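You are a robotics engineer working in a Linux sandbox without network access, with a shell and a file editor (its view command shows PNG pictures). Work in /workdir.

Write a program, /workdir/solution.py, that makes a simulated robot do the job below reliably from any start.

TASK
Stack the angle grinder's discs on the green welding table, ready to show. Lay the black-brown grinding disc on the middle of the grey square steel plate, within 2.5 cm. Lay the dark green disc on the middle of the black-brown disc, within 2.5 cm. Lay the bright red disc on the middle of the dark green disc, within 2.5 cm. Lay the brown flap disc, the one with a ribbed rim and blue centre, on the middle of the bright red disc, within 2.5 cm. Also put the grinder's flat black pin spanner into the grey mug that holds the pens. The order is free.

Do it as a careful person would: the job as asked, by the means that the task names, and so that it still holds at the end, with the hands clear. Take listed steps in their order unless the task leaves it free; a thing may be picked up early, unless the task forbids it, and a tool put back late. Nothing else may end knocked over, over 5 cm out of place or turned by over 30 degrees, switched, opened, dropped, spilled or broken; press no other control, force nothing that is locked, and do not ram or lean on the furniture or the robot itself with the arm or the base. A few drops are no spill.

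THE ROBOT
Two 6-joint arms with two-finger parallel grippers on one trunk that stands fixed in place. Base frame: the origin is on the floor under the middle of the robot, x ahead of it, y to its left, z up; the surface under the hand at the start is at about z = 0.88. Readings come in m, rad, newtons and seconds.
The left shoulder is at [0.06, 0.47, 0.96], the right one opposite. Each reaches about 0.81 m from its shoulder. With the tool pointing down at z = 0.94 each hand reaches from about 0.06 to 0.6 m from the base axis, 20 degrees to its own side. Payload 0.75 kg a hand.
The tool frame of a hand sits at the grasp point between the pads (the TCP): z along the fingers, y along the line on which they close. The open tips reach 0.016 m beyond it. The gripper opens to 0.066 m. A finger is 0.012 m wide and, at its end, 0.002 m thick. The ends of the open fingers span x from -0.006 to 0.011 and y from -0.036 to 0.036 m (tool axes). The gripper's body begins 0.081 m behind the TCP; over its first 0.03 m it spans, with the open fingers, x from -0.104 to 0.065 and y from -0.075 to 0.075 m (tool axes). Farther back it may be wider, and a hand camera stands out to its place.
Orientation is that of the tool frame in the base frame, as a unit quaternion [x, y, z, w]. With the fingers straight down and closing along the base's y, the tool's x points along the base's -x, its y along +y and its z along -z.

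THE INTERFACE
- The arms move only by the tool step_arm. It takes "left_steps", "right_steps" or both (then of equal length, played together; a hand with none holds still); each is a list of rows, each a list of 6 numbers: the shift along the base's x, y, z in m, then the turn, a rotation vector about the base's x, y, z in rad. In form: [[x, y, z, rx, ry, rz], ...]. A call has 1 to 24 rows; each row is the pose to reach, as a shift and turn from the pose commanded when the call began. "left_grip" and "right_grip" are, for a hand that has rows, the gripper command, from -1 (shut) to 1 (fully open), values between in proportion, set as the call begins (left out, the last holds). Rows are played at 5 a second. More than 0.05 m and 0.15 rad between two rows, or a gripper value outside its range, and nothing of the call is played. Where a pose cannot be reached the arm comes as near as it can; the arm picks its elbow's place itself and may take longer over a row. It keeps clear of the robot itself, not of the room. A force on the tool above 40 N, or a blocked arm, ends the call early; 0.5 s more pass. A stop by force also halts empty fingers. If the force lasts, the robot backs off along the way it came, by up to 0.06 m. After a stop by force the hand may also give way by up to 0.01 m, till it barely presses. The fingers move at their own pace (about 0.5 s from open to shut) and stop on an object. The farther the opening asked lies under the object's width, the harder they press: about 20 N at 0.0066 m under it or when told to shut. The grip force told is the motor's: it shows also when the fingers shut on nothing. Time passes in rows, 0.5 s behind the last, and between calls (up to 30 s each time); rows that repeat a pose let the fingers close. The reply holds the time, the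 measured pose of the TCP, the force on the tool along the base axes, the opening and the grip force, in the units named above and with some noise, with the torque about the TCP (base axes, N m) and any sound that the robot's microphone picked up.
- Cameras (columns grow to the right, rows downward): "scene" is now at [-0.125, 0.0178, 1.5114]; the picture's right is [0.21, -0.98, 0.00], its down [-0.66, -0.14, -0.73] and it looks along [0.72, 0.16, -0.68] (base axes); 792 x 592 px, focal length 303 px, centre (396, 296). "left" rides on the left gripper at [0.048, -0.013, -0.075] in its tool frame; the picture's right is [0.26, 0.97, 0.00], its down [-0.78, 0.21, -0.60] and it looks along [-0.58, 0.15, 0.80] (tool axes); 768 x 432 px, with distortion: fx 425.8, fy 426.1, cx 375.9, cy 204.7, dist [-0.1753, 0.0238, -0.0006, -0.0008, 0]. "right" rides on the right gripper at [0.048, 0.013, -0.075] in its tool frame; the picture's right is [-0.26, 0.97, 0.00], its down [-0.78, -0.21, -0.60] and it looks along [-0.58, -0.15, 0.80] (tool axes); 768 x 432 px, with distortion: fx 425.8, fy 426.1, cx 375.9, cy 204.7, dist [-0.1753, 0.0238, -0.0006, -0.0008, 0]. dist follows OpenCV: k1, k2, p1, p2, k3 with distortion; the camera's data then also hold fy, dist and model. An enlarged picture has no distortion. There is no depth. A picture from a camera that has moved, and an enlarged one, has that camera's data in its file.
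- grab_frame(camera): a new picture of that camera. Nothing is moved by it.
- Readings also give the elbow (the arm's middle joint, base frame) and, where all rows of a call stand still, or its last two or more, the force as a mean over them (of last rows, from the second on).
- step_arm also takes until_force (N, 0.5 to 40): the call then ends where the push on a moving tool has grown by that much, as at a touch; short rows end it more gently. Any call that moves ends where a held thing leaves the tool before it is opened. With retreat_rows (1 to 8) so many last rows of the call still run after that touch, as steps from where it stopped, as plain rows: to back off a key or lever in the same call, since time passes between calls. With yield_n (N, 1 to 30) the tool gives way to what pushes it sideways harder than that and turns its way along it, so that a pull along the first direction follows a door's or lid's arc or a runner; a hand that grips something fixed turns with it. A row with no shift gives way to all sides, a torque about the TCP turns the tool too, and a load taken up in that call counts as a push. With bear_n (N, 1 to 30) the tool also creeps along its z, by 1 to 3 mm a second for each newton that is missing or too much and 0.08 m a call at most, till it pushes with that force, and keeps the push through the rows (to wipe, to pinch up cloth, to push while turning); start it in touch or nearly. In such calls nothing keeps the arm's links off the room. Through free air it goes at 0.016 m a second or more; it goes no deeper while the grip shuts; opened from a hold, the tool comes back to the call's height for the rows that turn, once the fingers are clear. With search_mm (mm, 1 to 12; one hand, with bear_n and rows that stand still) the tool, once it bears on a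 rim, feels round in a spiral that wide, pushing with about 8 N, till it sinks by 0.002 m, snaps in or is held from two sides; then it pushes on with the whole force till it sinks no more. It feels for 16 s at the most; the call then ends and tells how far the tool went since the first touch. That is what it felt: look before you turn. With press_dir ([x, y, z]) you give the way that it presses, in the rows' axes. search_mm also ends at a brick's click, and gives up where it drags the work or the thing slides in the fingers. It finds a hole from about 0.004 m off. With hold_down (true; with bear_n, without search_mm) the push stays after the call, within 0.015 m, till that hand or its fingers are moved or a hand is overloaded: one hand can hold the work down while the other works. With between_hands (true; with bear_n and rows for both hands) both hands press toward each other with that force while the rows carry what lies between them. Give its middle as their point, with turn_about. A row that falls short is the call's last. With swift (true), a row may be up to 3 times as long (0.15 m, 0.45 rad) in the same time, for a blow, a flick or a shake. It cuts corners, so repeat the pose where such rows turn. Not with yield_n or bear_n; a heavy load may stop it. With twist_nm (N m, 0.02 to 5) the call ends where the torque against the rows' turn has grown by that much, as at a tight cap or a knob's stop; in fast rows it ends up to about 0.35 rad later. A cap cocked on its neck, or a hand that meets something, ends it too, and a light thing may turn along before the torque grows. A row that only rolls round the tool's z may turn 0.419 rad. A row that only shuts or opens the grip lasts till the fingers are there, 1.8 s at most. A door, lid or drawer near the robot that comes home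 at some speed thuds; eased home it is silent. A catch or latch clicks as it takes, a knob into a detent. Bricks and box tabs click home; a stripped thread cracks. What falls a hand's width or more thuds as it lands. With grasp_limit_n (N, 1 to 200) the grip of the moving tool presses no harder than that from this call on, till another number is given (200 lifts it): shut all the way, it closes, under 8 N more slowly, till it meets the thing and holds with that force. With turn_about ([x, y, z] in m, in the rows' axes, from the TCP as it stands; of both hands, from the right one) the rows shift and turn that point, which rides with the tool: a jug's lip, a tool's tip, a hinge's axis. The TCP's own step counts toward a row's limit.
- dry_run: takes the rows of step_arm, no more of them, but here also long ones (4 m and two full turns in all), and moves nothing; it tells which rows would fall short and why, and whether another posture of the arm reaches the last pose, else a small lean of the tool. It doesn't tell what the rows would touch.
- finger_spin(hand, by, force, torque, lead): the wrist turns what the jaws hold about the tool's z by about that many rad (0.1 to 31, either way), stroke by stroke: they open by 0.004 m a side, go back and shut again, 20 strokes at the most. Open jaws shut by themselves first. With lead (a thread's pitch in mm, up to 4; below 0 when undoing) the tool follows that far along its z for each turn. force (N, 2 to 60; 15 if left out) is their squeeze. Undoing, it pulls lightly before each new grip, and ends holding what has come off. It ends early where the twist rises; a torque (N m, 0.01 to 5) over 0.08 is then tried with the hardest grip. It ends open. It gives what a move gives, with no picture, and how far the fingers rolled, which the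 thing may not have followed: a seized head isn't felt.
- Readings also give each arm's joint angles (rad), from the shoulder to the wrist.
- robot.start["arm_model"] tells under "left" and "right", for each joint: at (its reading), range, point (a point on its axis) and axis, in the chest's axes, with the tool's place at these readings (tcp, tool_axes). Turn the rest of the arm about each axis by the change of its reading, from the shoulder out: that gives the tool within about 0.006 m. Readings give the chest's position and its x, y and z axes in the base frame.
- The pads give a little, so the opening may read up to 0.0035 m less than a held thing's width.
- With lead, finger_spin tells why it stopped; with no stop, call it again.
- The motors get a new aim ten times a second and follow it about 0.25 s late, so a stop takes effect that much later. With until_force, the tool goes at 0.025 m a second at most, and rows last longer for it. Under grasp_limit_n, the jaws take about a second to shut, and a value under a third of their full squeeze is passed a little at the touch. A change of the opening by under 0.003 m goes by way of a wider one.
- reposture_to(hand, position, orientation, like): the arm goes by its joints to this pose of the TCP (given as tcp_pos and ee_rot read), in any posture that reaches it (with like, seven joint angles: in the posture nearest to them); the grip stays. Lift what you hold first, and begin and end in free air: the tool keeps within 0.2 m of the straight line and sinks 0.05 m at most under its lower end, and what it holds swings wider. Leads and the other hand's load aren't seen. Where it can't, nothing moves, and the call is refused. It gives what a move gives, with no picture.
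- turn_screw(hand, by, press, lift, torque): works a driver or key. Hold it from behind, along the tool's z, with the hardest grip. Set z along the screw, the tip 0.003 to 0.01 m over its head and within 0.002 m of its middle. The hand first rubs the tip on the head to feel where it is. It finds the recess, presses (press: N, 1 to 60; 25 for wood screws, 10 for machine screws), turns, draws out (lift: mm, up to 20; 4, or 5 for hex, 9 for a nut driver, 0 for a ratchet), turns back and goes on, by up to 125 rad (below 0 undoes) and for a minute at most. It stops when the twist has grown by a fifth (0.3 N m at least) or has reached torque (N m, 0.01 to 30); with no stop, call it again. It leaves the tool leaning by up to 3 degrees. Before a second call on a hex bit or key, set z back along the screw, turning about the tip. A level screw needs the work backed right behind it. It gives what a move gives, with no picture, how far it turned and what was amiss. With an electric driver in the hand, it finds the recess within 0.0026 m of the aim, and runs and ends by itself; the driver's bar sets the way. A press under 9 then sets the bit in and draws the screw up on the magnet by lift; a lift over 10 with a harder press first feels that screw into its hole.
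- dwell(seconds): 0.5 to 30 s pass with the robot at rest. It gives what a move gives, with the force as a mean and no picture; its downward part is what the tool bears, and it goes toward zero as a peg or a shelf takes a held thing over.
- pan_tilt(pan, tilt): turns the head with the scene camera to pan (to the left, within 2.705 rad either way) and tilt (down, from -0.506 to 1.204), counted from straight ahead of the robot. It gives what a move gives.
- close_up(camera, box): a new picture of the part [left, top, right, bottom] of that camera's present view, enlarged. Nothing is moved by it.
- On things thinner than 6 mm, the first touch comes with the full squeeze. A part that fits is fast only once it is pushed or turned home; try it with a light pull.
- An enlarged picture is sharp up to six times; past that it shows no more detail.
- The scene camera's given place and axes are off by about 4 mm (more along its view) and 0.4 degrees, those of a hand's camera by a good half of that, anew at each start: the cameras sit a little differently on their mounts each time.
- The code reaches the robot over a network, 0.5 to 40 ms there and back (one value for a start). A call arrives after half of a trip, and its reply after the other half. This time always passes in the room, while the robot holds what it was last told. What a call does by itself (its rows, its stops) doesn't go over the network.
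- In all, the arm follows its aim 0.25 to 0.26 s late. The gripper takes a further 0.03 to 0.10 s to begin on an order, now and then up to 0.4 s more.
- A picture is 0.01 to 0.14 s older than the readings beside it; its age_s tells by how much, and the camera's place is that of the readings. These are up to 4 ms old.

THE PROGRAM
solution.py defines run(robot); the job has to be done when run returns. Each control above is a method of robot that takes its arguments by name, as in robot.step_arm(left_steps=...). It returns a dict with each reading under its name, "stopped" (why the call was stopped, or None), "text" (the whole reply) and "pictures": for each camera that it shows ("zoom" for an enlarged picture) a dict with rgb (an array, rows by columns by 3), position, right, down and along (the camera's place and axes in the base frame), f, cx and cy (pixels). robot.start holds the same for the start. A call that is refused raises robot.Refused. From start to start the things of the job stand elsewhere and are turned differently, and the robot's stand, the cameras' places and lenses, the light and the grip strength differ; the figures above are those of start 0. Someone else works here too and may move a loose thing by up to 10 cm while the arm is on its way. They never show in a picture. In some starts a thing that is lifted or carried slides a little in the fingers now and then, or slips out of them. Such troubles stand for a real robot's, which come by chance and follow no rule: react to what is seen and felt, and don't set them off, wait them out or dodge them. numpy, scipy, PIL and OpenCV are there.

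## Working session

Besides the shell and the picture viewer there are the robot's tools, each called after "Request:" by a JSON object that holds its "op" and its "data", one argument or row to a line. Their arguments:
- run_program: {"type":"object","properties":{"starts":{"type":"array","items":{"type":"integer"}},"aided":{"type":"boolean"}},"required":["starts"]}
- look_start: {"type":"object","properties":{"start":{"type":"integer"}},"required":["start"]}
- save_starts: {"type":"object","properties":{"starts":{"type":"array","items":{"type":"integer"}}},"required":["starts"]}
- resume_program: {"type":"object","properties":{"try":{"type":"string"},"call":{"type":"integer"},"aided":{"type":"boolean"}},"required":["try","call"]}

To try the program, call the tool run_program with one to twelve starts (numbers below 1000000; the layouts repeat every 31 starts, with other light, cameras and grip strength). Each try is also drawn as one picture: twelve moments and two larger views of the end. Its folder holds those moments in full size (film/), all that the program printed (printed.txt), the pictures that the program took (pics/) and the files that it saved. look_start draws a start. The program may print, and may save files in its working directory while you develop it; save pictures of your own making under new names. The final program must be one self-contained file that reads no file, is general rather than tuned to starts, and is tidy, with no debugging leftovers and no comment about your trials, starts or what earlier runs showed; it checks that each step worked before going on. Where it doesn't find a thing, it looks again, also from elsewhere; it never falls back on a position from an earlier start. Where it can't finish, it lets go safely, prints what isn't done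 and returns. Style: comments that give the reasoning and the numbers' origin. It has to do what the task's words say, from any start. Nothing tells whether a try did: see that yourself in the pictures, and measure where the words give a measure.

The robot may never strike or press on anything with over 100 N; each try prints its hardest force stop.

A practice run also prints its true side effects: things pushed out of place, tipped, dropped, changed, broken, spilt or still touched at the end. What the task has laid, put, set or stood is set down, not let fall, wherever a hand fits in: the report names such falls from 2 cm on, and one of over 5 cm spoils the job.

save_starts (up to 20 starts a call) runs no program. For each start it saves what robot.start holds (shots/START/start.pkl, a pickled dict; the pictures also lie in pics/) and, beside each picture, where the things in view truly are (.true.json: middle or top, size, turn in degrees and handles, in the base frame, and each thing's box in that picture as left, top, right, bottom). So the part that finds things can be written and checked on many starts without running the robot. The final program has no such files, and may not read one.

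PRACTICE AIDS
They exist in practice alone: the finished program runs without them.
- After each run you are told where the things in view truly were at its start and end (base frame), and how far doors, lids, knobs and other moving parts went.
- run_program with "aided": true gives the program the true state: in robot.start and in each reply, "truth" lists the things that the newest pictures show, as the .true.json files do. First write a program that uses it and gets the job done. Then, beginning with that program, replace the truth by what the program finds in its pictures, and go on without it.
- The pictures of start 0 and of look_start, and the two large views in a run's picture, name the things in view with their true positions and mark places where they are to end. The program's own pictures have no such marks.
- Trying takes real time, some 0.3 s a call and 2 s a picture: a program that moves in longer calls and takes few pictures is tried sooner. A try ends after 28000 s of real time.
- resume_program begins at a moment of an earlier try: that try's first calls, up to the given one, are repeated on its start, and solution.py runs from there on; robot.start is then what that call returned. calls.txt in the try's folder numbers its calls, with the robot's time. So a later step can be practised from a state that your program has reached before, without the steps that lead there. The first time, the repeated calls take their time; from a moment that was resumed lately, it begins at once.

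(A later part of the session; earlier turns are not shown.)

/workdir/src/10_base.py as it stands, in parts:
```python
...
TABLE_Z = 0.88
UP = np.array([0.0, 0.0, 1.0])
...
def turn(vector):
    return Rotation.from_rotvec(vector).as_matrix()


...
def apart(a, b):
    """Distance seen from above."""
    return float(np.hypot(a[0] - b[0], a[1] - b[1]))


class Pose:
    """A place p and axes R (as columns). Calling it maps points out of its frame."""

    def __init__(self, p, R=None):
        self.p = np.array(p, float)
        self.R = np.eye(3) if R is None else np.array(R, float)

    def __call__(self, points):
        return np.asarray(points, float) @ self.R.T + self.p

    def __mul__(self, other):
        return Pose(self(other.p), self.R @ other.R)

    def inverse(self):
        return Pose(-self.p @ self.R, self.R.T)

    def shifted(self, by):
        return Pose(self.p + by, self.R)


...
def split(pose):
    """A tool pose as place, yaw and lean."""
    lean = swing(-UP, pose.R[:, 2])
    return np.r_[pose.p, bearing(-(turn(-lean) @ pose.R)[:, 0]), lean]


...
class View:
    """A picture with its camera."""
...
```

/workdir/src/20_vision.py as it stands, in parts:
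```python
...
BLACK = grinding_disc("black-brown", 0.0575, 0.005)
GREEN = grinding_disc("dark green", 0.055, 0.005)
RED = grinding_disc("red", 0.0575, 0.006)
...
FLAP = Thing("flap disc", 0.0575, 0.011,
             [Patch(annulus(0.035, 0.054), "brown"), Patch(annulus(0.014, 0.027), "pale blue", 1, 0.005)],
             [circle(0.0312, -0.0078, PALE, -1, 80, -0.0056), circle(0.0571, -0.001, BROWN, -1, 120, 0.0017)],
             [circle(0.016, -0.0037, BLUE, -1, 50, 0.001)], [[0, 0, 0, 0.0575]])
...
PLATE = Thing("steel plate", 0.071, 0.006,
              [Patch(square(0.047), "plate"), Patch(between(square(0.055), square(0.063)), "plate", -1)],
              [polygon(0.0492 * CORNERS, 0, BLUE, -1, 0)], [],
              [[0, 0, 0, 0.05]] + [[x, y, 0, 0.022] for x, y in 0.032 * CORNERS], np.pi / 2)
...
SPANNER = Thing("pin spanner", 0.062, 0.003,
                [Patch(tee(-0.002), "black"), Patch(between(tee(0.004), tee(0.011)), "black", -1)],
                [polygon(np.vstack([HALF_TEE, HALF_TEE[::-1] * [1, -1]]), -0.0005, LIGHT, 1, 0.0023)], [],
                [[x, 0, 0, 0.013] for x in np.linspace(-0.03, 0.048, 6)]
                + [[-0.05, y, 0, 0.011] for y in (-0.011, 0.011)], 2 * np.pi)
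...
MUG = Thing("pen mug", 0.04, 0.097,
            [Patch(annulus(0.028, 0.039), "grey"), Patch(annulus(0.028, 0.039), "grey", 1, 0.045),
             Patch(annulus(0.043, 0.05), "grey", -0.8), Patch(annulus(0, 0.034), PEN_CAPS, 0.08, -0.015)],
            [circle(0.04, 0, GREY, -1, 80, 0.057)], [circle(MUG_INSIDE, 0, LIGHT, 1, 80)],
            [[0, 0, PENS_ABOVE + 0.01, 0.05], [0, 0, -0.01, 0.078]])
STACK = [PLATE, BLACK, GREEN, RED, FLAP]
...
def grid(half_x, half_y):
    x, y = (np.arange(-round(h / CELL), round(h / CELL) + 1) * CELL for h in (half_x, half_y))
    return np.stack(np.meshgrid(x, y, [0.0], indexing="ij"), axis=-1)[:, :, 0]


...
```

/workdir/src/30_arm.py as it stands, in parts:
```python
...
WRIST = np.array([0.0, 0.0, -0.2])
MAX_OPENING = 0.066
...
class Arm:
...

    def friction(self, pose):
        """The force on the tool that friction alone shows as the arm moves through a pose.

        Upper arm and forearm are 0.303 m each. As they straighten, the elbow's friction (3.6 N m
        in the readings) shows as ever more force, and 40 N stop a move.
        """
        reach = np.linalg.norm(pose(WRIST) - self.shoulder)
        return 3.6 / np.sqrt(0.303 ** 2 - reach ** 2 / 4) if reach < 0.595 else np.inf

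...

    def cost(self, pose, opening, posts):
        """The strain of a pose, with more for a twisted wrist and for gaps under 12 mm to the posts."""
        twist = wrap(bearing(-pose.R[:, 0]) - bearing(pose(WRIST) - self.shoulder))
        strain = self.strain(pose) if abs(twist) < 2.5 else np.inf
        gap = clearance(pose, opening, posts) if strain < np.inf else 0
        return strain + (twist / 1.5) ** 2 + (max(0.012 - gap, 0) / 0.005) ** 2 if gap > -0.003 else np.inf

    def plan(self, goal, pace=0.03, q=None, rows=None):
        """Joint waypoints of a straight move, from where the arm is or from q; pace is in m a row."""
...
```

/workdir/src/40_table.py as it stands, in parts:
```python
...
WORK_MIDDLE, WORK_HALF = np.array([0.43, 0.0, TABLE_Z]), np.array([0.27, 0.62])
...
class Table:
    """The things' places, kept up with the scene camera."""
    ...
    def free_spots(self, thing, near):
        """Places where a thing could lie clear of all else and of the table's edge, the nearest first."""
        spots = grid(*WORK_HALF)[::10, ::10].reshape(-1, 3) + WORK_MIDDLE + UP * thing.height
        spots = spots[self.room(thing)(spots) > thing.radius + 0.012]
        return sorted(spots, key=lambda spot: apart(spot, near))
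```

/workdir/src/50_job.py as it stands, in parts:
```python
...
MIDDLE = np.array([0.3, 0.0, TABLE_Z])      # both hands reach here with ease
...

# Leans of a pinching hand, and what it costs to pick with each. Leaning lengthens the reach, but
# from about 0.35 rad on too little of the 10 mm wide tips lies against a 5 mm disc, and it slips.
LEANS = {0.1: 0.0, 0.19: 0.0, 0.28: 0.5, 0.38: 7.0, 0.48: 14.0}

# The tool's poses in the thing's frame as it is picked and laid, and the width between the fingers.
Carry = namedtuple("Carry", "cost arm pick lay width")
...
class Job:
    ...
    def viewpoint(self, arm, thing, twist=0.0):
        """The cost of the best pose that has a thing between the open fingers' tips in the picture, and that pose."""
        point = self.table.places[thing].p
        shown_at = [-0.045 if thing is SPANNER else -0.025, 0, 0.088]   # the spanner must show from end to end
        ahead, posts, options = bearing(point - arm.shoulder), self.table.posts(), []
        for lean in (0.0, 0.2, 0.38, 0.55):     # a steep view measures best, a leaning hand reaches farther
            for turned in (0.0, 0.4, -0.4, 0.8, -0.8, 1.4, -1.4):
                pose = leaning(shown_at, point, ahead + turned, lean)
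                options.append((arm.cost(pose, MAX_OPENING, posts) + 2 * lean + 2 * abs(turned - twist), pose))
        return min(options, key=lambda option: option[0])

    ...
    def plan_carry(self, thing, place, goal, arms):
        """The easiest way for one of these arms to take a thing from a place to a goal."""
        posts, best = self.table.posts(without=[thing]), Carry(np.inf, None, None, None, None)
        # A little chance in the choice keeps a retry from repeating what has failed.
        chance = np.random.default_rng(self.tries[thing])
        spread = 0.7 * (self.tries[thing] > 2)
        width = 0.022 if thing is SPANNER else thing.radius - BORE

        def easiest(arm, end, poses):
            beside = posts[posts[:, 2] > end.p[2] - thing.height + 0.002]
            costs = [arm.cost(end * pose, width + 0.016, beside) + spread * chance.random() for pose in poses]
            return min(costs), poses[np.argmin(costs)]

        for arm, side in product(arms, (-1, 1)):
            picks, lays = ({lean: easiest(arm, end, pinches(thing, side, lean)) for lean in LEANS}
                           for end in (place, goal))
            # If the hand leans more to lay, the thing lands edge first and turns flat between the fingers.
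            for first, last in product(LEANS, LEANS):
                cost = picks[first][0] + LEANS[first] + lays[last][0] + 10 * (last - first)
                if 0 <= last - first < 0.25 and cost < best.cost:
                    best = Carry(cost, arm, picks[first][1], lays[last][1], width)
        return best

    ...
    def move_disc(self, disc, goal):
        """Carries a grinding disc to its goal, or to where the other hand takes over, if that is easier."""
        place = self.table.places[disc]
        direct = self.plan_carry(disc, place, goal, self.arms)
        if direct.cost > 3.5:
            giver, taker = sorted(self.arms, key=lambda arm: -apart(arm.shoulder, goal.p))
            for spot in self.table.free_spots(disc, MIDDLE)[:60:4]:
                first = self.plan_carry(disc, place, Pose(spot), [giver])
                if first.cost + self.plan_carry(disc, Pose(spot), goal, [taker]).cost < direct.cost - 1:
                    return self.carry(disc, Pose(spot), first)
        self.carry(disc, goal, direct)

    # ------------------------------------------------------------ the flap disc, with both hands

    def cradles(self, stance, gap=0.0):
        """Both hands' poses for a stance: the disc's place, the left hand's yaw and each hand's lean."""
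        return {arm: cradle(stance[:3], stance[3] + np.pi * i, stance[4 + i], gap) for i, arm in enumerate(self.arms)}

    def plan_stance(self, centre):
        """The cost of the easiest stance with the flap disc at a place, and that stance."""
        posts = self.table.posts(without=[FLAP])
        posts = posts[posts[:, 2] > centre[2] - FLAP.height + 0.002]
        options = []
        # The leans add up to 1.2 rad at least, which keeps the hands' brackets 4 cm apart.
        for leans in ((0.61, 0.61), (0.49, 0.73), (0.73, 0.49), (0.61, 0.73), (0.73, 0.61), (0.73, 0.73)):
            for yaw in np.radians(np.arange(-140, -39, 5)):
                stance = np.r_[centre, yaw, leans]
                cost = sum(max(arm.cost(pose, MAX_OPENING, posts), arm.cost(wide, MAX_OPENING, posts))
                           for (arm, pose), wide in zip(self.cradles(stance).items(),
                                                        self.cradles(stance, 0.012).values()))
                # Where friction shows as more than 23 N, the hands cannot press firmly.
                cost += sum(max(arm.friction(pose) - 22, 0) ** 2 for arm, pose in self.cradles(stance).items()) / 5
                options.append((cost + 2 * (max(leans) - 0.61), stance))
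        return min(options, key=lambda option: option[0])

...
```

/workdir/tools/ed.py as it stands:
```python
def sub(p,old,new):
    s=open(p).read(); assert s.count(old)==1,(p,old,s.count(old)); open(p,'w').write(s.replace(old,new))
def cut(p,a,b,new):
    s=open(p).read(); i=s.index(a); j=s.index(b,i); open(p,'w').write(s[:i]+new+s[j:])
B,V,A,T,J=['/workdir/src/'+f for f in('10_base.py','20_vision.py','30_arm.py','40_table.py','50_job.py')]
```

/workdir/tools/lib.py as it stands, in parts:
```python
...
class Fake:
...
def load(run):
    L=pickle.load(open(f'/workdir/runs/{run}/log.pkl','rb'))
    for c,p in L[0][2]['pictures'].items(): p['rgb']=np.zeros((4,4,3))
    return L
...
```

View /tmp/m.png

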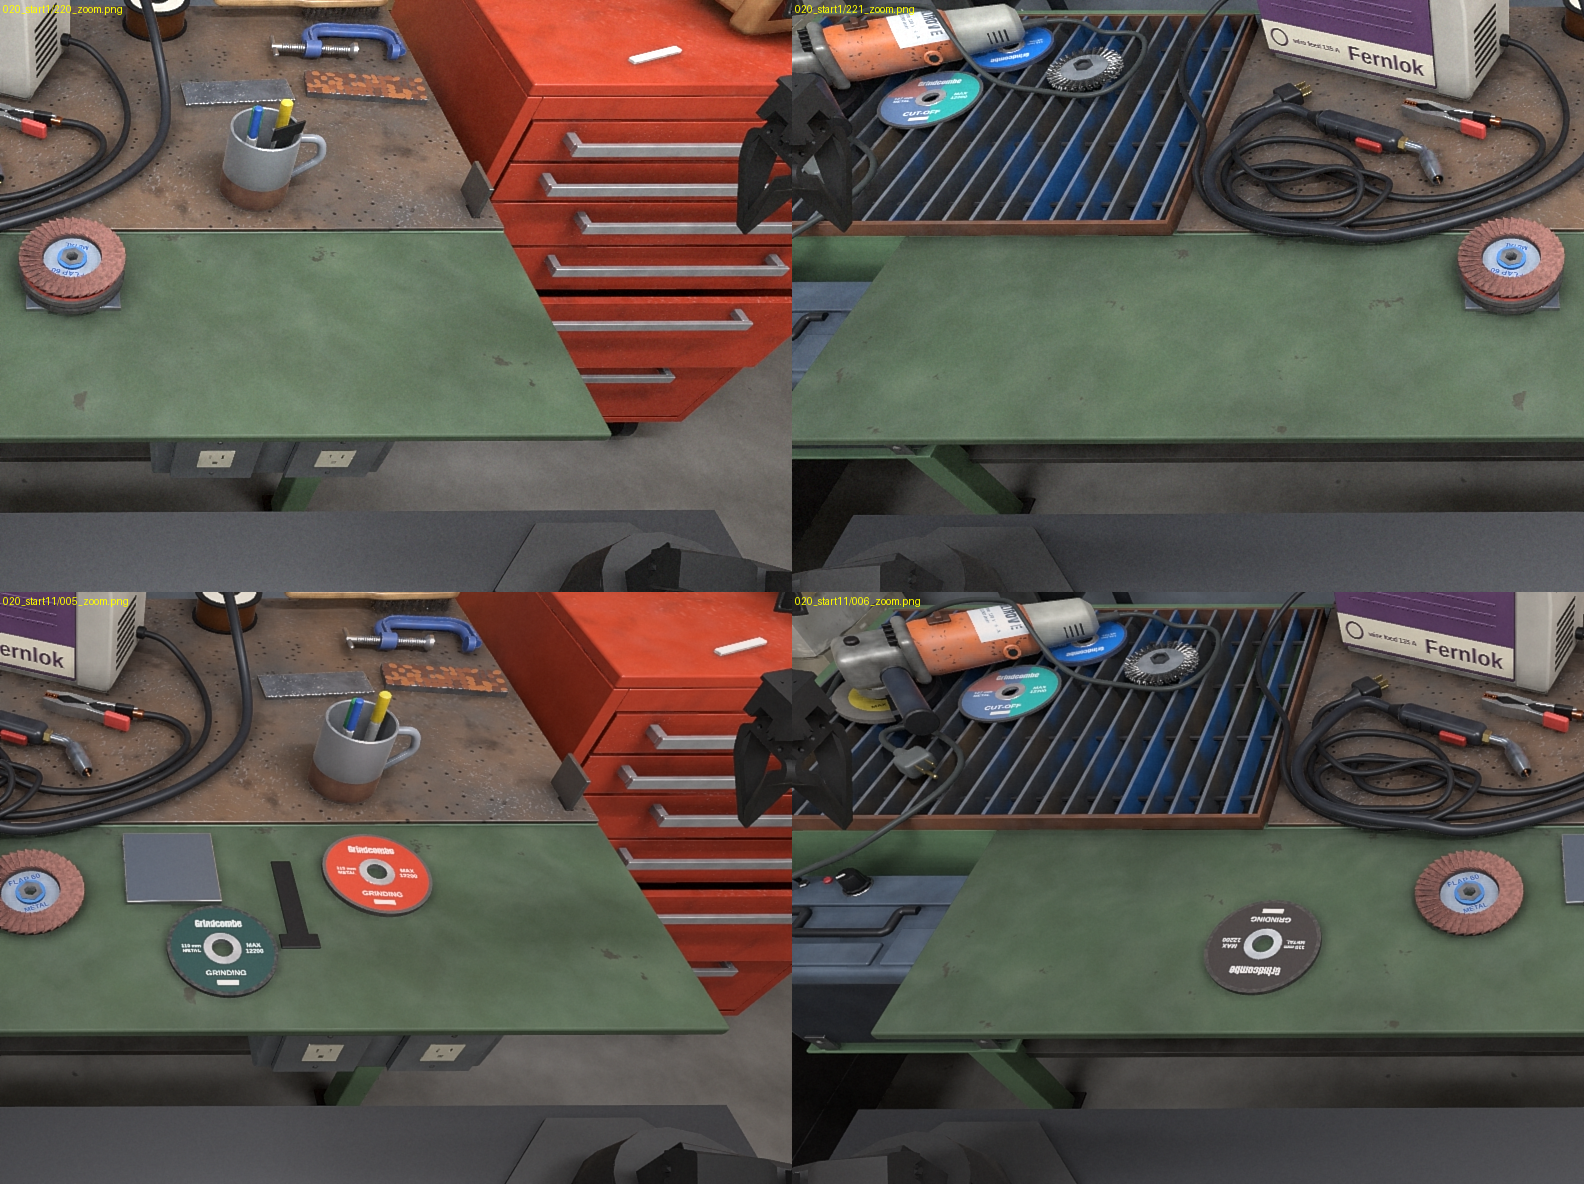

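```bash
cd /workdir && ls shots | tr '\n' ' '; ls shots/11 shots/11/pics; python3 -c "
import json
for t in json.load(open('/workdir/shots/11/pics/000_scene.true.json')): print(t)
" | cut -c1-260 | head -30; cat tools/stiff.py | head -40; cat tools/tau.py
```

```text
0 1 10 11 12 13 14 15 16 17 18 19 2 3 4 5 6 7 8 9 shots/11:
pics
start.pkl

shots/11/pics:
000_left.json
000_left.png
000_left.true.json
000_right.json
000_right.png
000_right.true.json
000_scene.json
000_scene.png
000_scene.true.json
time_s
things
exec(open('/workdir/tools/lib.py').read())
for run in sys.argv[1:]:
    L=load(run)
    for side in ('left','right'):
        rows=[]
        a=Arm(Fake(L[0][2]),side); cmd=a.command; ok=False
        for name,k,r in L[1:]:
            if name!='step_arm' or side+'_steps' not in k: continue
            s=np.array(k[side+'_steps'][-1]); cmd=Pose(cmd.p+s[:3],turn(s[3:])@cmd.R)
            q0=a.q; a.note(r)
            if r['stopped']: cmd=a.chain(a.q)[0]; ok=True; continue
            qc=a.solve(cmd,a.q)[0]
            tool,axes,points=a.chain(a.q)
            tau=np.cross(axes,tool.p-points)@a.force+axes@np.array(r[side+'_wrist_torque'])
            g=np.zeros(6)
            for kg, place, n in ((0.8, points[2], 2), (0.55, points[4], 3), (0.9, tool([0, 0, -0.11]), 6)):
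                g[:n] -= 9.81 * kg * np.cross(axes[:n], place - points[:n])[:, 2]
            rows.append((a.q-qc,tau,g,np.full(6,k['n']),a.q-q0))
        D=np.array(rows)
        if len(D)<20: continue
        d=np.diff(D,axis=0); m=d[:,3,0]==1
        out=[];res=[];sag=[]
        for j in range(6):
            A=np.c_[d[m,1,j],d[m,2,j]]; y=d[m,0,j]
            c=least_squares(lambda c:A@c-y,[0,0],loss='cauchy',f_scale=.002).x; out.append(1/c[0]); sag.append(c[1]); res.append(np.median(abs(A@c-y))*1e3)
        fr=[np.median(abs(D[abs(D[:,4,j])>.05,1,j])) for j in range(6)]
        print(run,side,len(D),'Kp',np.round(out),'sag',np.round(sag,4),'res',np.round(res,1),'fric',np.round(fr,1))
exec(open('/workdir/tools/lib.py').read())
L=load(sys.argv[1])
for side in ('left','right'):
    a=Arm(Fake(L[0][2]),side); cmd=a.command
    for name,k,r in L[1:]:
        if name!='step_arm' or side+'_steps' not in k: continue
        s=np.array(k[side+'_steps'][-1]); cmd=Pose(cmd.p+s[:3],turn(s[3:])@cmd.R)
        a.note(r)
        qc=a.solve(cmd,a.q)[0]
        tool,axes,points=a.chain(a.q)
        tau=np.cross(axes,tool.p-points)@a.force+axes@np.array(r[side+'_wrist_torque'])
        print(side[0],k['n'],'d%.3f'%np.linalg.norm(points[4]-points[1]),'F%.0f'%np.linalg.norm(a.force),a.force,r[side+'_wrist_torque'],tau.round(1),((a.q-qc)*1e3).round(0))
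```

```bash
cd /workdir && python3 -c "
import json
for t in json.load(open('/workdir/shots/11/pics/000_scene.true.json'))['things']: print(t)
" | cut -c1-200 | head -30; python3 tools/stiff.py 020_start1 020_start9 020_start12
```

```text
{'name': 'worn grinding disc', 'centre': [0.328, 0.249, 0.882], 'size': [0.115, 0.115, 0.005], 'yaw': 88.0, 'tilt': 0, 'foot_top_z': [0.88, 0.885], 'box': [227, 389, 292, 443]}
{'name': 'square steel plate', 'centre': [0.43, -0.107, 0.883], 'size': [0.1, 0.1, 0.006], 'yaw': -90.0, 'tilt': 0, 'foot_top_z': [0.88, 0.886], 'box': [419, 351, 473, 391]}
{'name': 'green grinding disc', 'centre': [0.32, -0.15, 0.882], 'size': [0.11, 0.11, 0.005], 'yaw': -90.0, 'tilt': 0, 'foot_top_z': [0.88, 0.885], 'box': [444, 391, 505, 443]}
{'name': 'red grinding disc', 'centre': [0.42, -0.33, 0.883], 'size': [0.115, 0.115, 0.006], 'yaw': -94.0, 'tilt': 0, 'foot_top_z': [0.88, 0.886], 'box': [525, 351, 584, 397]}
{'name': 'flap disc', 'centre': [0.394, 0.044, 0.885], 'size': [0.115, 0.115, 0.011], 'yaw': -70.0, 'tilt': 0, 'foot_top_z': [0.88, 0.891], 'box': [342, 361, 400, 408]}
{'name': 'pin spanner', 'centre': [0.381, -0.23, 0.881], 'size': [0.04, 0.003, 0.118], 'yaw': -90.0, 'tilt': 90, 'foot_top_z': [0.88, 0.883], 'box': [498, 366, 527, 415]}
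{'name': 'pen mug', 'centre': [0.565, -0.343, 0.931], 'size': [0.117, 0.08, 0.092], 'yaw': -90.0, 'tilt': 0, 'foot_top_z': [0.885, 0.977], 'box': [515, 287, 571, 336]}
{'name': 'blue paint pen', 'centre': [0.544, -0.305, 0.955], 'size': [0.009, 0.009, 0.13], 'yaw': -85.0, 'tilt': 0, 'foot_top_z': [0.89, 1.02]}
{'name': 'green paint pen', 'centre': [0.557, -0.309, 0.95], 'size': [0.013, 0.013, 0.12], 'yaw': -85.0, 'tilt': 0, 'foot_top_z': [0.89, 1.01]}
{'name': 'yellow paint pen', 'centre': [0.569, -0.342, 0.95], 'size': [0.013, 0.013, 0.12], 'yaw': -85.0, 'tilt': 0, 'foot_top_z': [0.89, 1.01], 'box': [545, 284, 554, 304]}
{'name': 'grinder plug', 'centre': [0.584, 0.719, 0.911], 'size': [0.034, 0.022, 0.048], 'yaw': 148.0, 'tilt': 90, 'foot_top_z': [0.9, 0.922], 'box': [79, 308, 96, 325]}
020_start1 left 107 Kp [1284.  931.  876.  498. 3258.  -69.] sag [  0.       0.0065   0.0183  -0.0023  -0.0615 155.0918] res [1.4 2.9 3.3 2.3 3.4 2.3] fric [0.2 0.9 3.7 0.2 1.1 0. ]
020_start1 right 102 Kp [ 1771.   839.   582.   100. 10898.  -254.] sag [ 0.     -0.0007  0.0009 -0.0134 -0.0038  1.2352] res [1.4 3.2 3.  2.6 3.4 3.4] fric [0.4 1.  4.2 0.3 2.4 0. ]
020_start9 left 86 Kp [  909.   721.   578.   873. -4990.   144.] sag [ 0.      0.0042  0.0057  0.0193  0.049  -4.88  ] res [1.2 3.2 2.2 2.  3.5 2.5] fric [0.4 1.9 5.  0.4 0.9 0. ]
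020_start9 right 142 Kp [1646.  753.  546.  210. 1781. -549.] sag [  0.      -0.0001   0.0154   0.033   -0.049  103.8403] res [1.7 3.4 3.4 2.9 3.7 3.9] fric [0.4 1.2 4.6 0.3 2.6 0. ]
020_start12 left 127 Kp [  804.   945.   675. -1039.  1740.  -621.] sag [ 0.      0.0047 -0.0008  0.0316 -0.0255 18.1047] res [1.7 4.4 3.2 2.9 3.7 3.9] fric [0.4 1.1 3.9 0.4 1.9 0. ]
020_start12 right 106 Kp [17540.  1239.   671.  -271. -2134.   198.] sag [ 0.      0.0003  0.0194  0.0062 -0.0119 57.758 ] res [1.2 5.  2.9 4.8 4.6 4.6] fric [0.4 1.4 4.7 0.2 2.6 0. ]
```

```bash
cd /workdir && cp -r src /tmp/src_020 && cat > /tmp/e1.py <<'EOF'
exec(open('/workdir/tools/ed.py').read())
sub(B,'''class Pose:
''','''def cheapest(options):
    """Of tuples that begin with a cost, the one with the least."""
    return min(options, key=lambda option: option[0])


class Pose:
''')
cut(A,'    def friction(self, pose):','    def cost(self','''    def reach(self, pose):
        return np.linalg.norm(pose(WRIST) - self.shoulder)

    def friction(self, pose):
        """The force on the tool that friction alone shows: measured, 125 N for each metre of reach beyond 0.34."""
        return 125 * (self.reach(pose) - 0.34)

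    def strain(self, pose):
        """How awkward a pose is for the arm, stretched (0.606 m at most) or folded; 0 if not at all."""
        reach = self.reach(pose)
        if reach > 0.59 or apart(pose(WRIST), self.shoulder) < 0.1:
            return np.inf
        return max((reach - 0.5) / 0.036, (0.27 - reach) / 0.035, 0) ** 2

''')
cut(J,'# Leans of a pinching','# The tool\'s poses','''# Leans of a pinching hand, and what it costs to pick with each. Leaning lengthens the reach, but
# from about 0.35 rad on too little of the 10 mm wide tips lies against a 5 mm disc, and it slips.
LEANS = {0.1: 0.0, 0.19: 0.0, 0.28: 0.5, 0.38: 9.0, 0.48: np.inf, 0.58: np.inf}

''')
sub(J,'if 0 <= last - first < 0.25 and','if 0 <= last - first < 0.35 and')
cut(J,'        direct = self.plan_carry(disc, place, goal, self.arms)','    # ------------------------------------------------------------ the flap','''        direct = self.plan_carry(disc, place, goal, self.arms)
        options = [(direct.cost, goal, direct)]
        giver, taker = sorted(self.arms, key=lambda arm: -apart(arm.shoulder, goal.p))
        for spot in self.table.free_spots(disc, MIDDLE)[:45:3] if direct.cost > 4 else []:
            first = self.plan_carry(disc, place, Pose(spot), [giver])
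            second = self.plan_carry(disc, Pose(spot), goal, [taker])
            options.append((first.cost + second.cost + 2, Pose(spot), first))
        self.carry(disc, *cheapest(options)[1:])

''')
sub(J,'''                options.append((arm.cost(pose, MAX_OPENING, posts) + 2 * lean + 2 * abs(turned - twist), pose))
        return min(options, key=lambda option: option[0])''','''                options.append((arm.cost(pose, MAX_OPENING, posts) + 2 * lean + 2 * abs(turned - twist), pose))
        return cheapest(options)''')
sub(J,'''0.61), stance))
        return min(options, key=lambda option: option[0])''','''0.61), stance))
        return cheapest(options)''')
sub(T,'> thing.radius + 0.012]','> thing.radius + 0.006]')
EOF
python3 /tmp/e1.py && cat > tools/plan.py <<'EOF'
exec(open('/workdir/tools/lib.py').read())
import time
def dbg(*a): pass
TN={PLATE:'square steel plate',BLACK:'worn grinding disc',GREEN:'green grinding disc',RED:'red grinding disc',FLAP:'flap disc',SPANNER:'pin spanner',MUG:'pen mug'}
def mkjob(s):
    st=pickle.load(open(f'/workdir/shots/{s}/start.pkl','rb')); tr={}
    for f in glob.glob(f'/workdir/shots/{s}/pics/*.true.json'):
        for t in json.load(open(f))['things']: tr[t['name']]=t
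    Table.face=lambda self,*a: setattr(self,'scene',View(st['pictures']['scene']))
    j=Job(Fake(st)); T=j.table
    for t,n in TN.items():
        if n not in tr: print(s,'no',n); continue
        T.places[t]=Pose(np.r_[tr[n]['centre'][:2],TABLE_Z+t.height]+[0,.018*(t is MUG),0],turn(UP*np.radians(tr[n]['yaw']+90)))
    T.seen=set(T.places)
    c=grid(*WORK_HALF)+WORK_MIDDLE; dx=T.places[SPANNER].p[0]-.381 if SPANNER in T.places else 0
    T.bare=(c[...,0]>.226+dx)&(c[...,0]<.495+dx)
    return j
if __name__=='__main__':
  for s in (list(map(int,sys.argv[1:])) or range(20)):
    j=mkjob(s); T=j.table; out=[]
    if len(T.places)<7 and set(STACK)-set(T.places): continue
    def carry(thing,goal,plan):
        ln=lambda p:np.linalg.norm(split(p)[4:])
        out.append('%s%s %.1f %.2f/%.2f %d/%d'%(thing.name[0],plan.arm.side[0].upper(),plan.cost,ln(plan.pick),ln(plan.lay),1e3*plan.arm.reach(T.places[thing]*plan.pick),1e3*plan.arm.reach(goal*plan.lay))); T.places[thing]=goal
    j.carry=carry; t0=time.time()
    for u,d in zip(STACK,STACK[1:4]):
        g=Pose(T.places[u].p+UP*d.height)
        while T.places[d] is not g: j.move_disc(d,g)
    a,b=j.plan_stance(T.places[FLAP].p),j.plan_stance(g.p+UP*.011)
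    print(s,g.p[:2],' | '.join(out),'| flap',T.places[FLAP].p[:2],'%.1f %.1f'%(a[0],b[0]),'%.0fs'%(time.time()-t0))
EOF
python3 tools/plan.py
```

```text
0 [ 0.444 -0.003] bL 2.9 0.28/0.38 293/541 | dR 2.7 0.28/0.38 458/538 | rR 2.7 0.28/0.38 331/539 | flap [0.311 0.108] 0.5 0.8 0s
1 [ 0.43  -0.008] bL 2.7 0.28/0.38 265/536 | dR 2.1 0.28/0.38 459/526 | rR 2.2 0.28/0.38 382/527 | flap [0.309 0.148] 0.8 0.7 0s
2 [0.42  0.003] bL 1.9 0.28/0.28 285/541 | dL 2.1 0.28/0.38 509/523 | rR 2.2 0.28/0.38 294/529 | flap [0.385 0.179] 4.2 0.7 0s
3 [ 0.441 -0.067] bL 5.7 0.28/0.58 265/549 | dR 0.6 0.28/0.28 412/511 | rR 0.7 0.28/0.28 334/512 | flap [0.363 0.095] 0.7 1.1 1s
4 [ 0.43  -0.007] bL 2.5 0.28/0.38 275/535 | dR 2.1 0.28/0.38 459/526 | rR 2.2 0.28/0.38 321/527 | flap [0.333 0.13 ] 0.9 0.7 0s
5 [ 0.43  -0.008] bL 2.6 0.28/0.38 315/536 | dR 2.1 0.28/0.38 497/526 | rR 2.4 0.28/0.38 263/526 | flap [0.322 0.159] 1.0 0.7 0s
6 [0.433 0.046] bL 0.8 0.28/0.28 290/518 | dL 0.9 0.28/0.28 488/520 | rR 0.0 0.19/0.19 322/503 | rL 0.9 0.28/0.28 492/520 | flap [0.35  0.222] 11.4 0.8 1s
7 [0.434 0.011] bL 2.0 0.28/0.38 303/524 | dL 2.1 0.28/0.38 483/526 | rR 3.0 0.28/0.48 269/523 | flap [0.378 0.149] 2.0 0.8 0s
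8 [ 0.43  -0.008] bL 2.6 0.28/0.38 278/536 | dR 2.1 0.28/0.38 475/526 | rR 2.1 0.28/0.38 358/526 | flap [0.284 0.137] 0.5 0.7 0s
9 [0.4   0.041] bL 0.4 0.19/0.19 311/519 | dR 3.1 0.28/0.48 415/527 | rR 3.2 0.28/0.48 327/528 | flap [0.273 0.029] 0.4 0.7 0s
10 [0.48  0.043] bL 2.3 0.28/0.38 275/532 | dL 2.4 0.28/0.38 497/533 | rR 0.3 0.19/0.19 322/515 | rL 2.5 0.28/0.38 501/534 | flap [0.356 0.175] 1.9 1.9 1s
11 [ 0.43  -0.107] bL 8.0 0.28/0.58 316/575 | dR 0.0 0.19/0.19 394/503 | rR 0.0 0.19/0.19 372/504 | flap [0.394 0.044] 0.8 1.3 1s
12 [0.479 0.076] bL 1.2 0.28/0.28 301/527 | dL 1.3 0.28/0.28 490/529 | rR 0.3 0.19/0.19 382/515 | rL 1.3 0.28/0.28 501/530 | flap [0.342 0.173] 1.4 2.7 1s
13 [ 0.472 -0.033] bL 4.9 0.28/0.58 379/542 | dR 2.5 0.28/0.38 474/535 | rR 2.5 0.28/0.38 271/535 | flap [0.426 0.13 ] 2.1 1.3 1s
14 [ 0.48  -0.007] bL 4.1 0.28/0.58 303/527 | dR 3.7 0.28/0.48 469/538 | rR 3.7 0.28/0.48 383/538 | flap [0.417 0.149] 2.5 1.4 1s
15 [ 0.41  -0.025] bL 2.7 0.28/0.38 322/538 | dR 0.9 0.28/0.28 444/521 | rR 0.9 0.28/0.28 410/522 | flap [0.379 0.14 ] 1.8 0.7 0s
16 [0.489 0.011] bL 3.8 0.28/0.48 270/539 | dL 3.9 0.28/0.48 458/541 | rR 4.7 0.28/0.58 392/538 | flap [0.438 0.237] inf 6.3 1s
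17 [ 0.441 -0.019] bL 3.3 0.28/0.48 315/531 | dR 2.0 0.28/0.38 441/524 | rR 2.0 0.28/0.38 298/525 | flap [0.372 0.19 ] 5.1 0.8 0s
18 [ 0.43  -0.008] bL 2.6 0.28/0.38 264/536 | dR 2.1 0.28/0.38 486/525 | rR 2.1 0.28/0.38 313/526 | flap [0.298 0.153] 0.8 0.7 0s
19 [ 0.43  -0.007] bL 2.6 0.28/0.38 270/535 | dR 2.1 0.28/0.38 465/526 | rR 2.2 0.28/0.38 335/527 | flap [0.359 0.118] 1.3 0.7 0s
```

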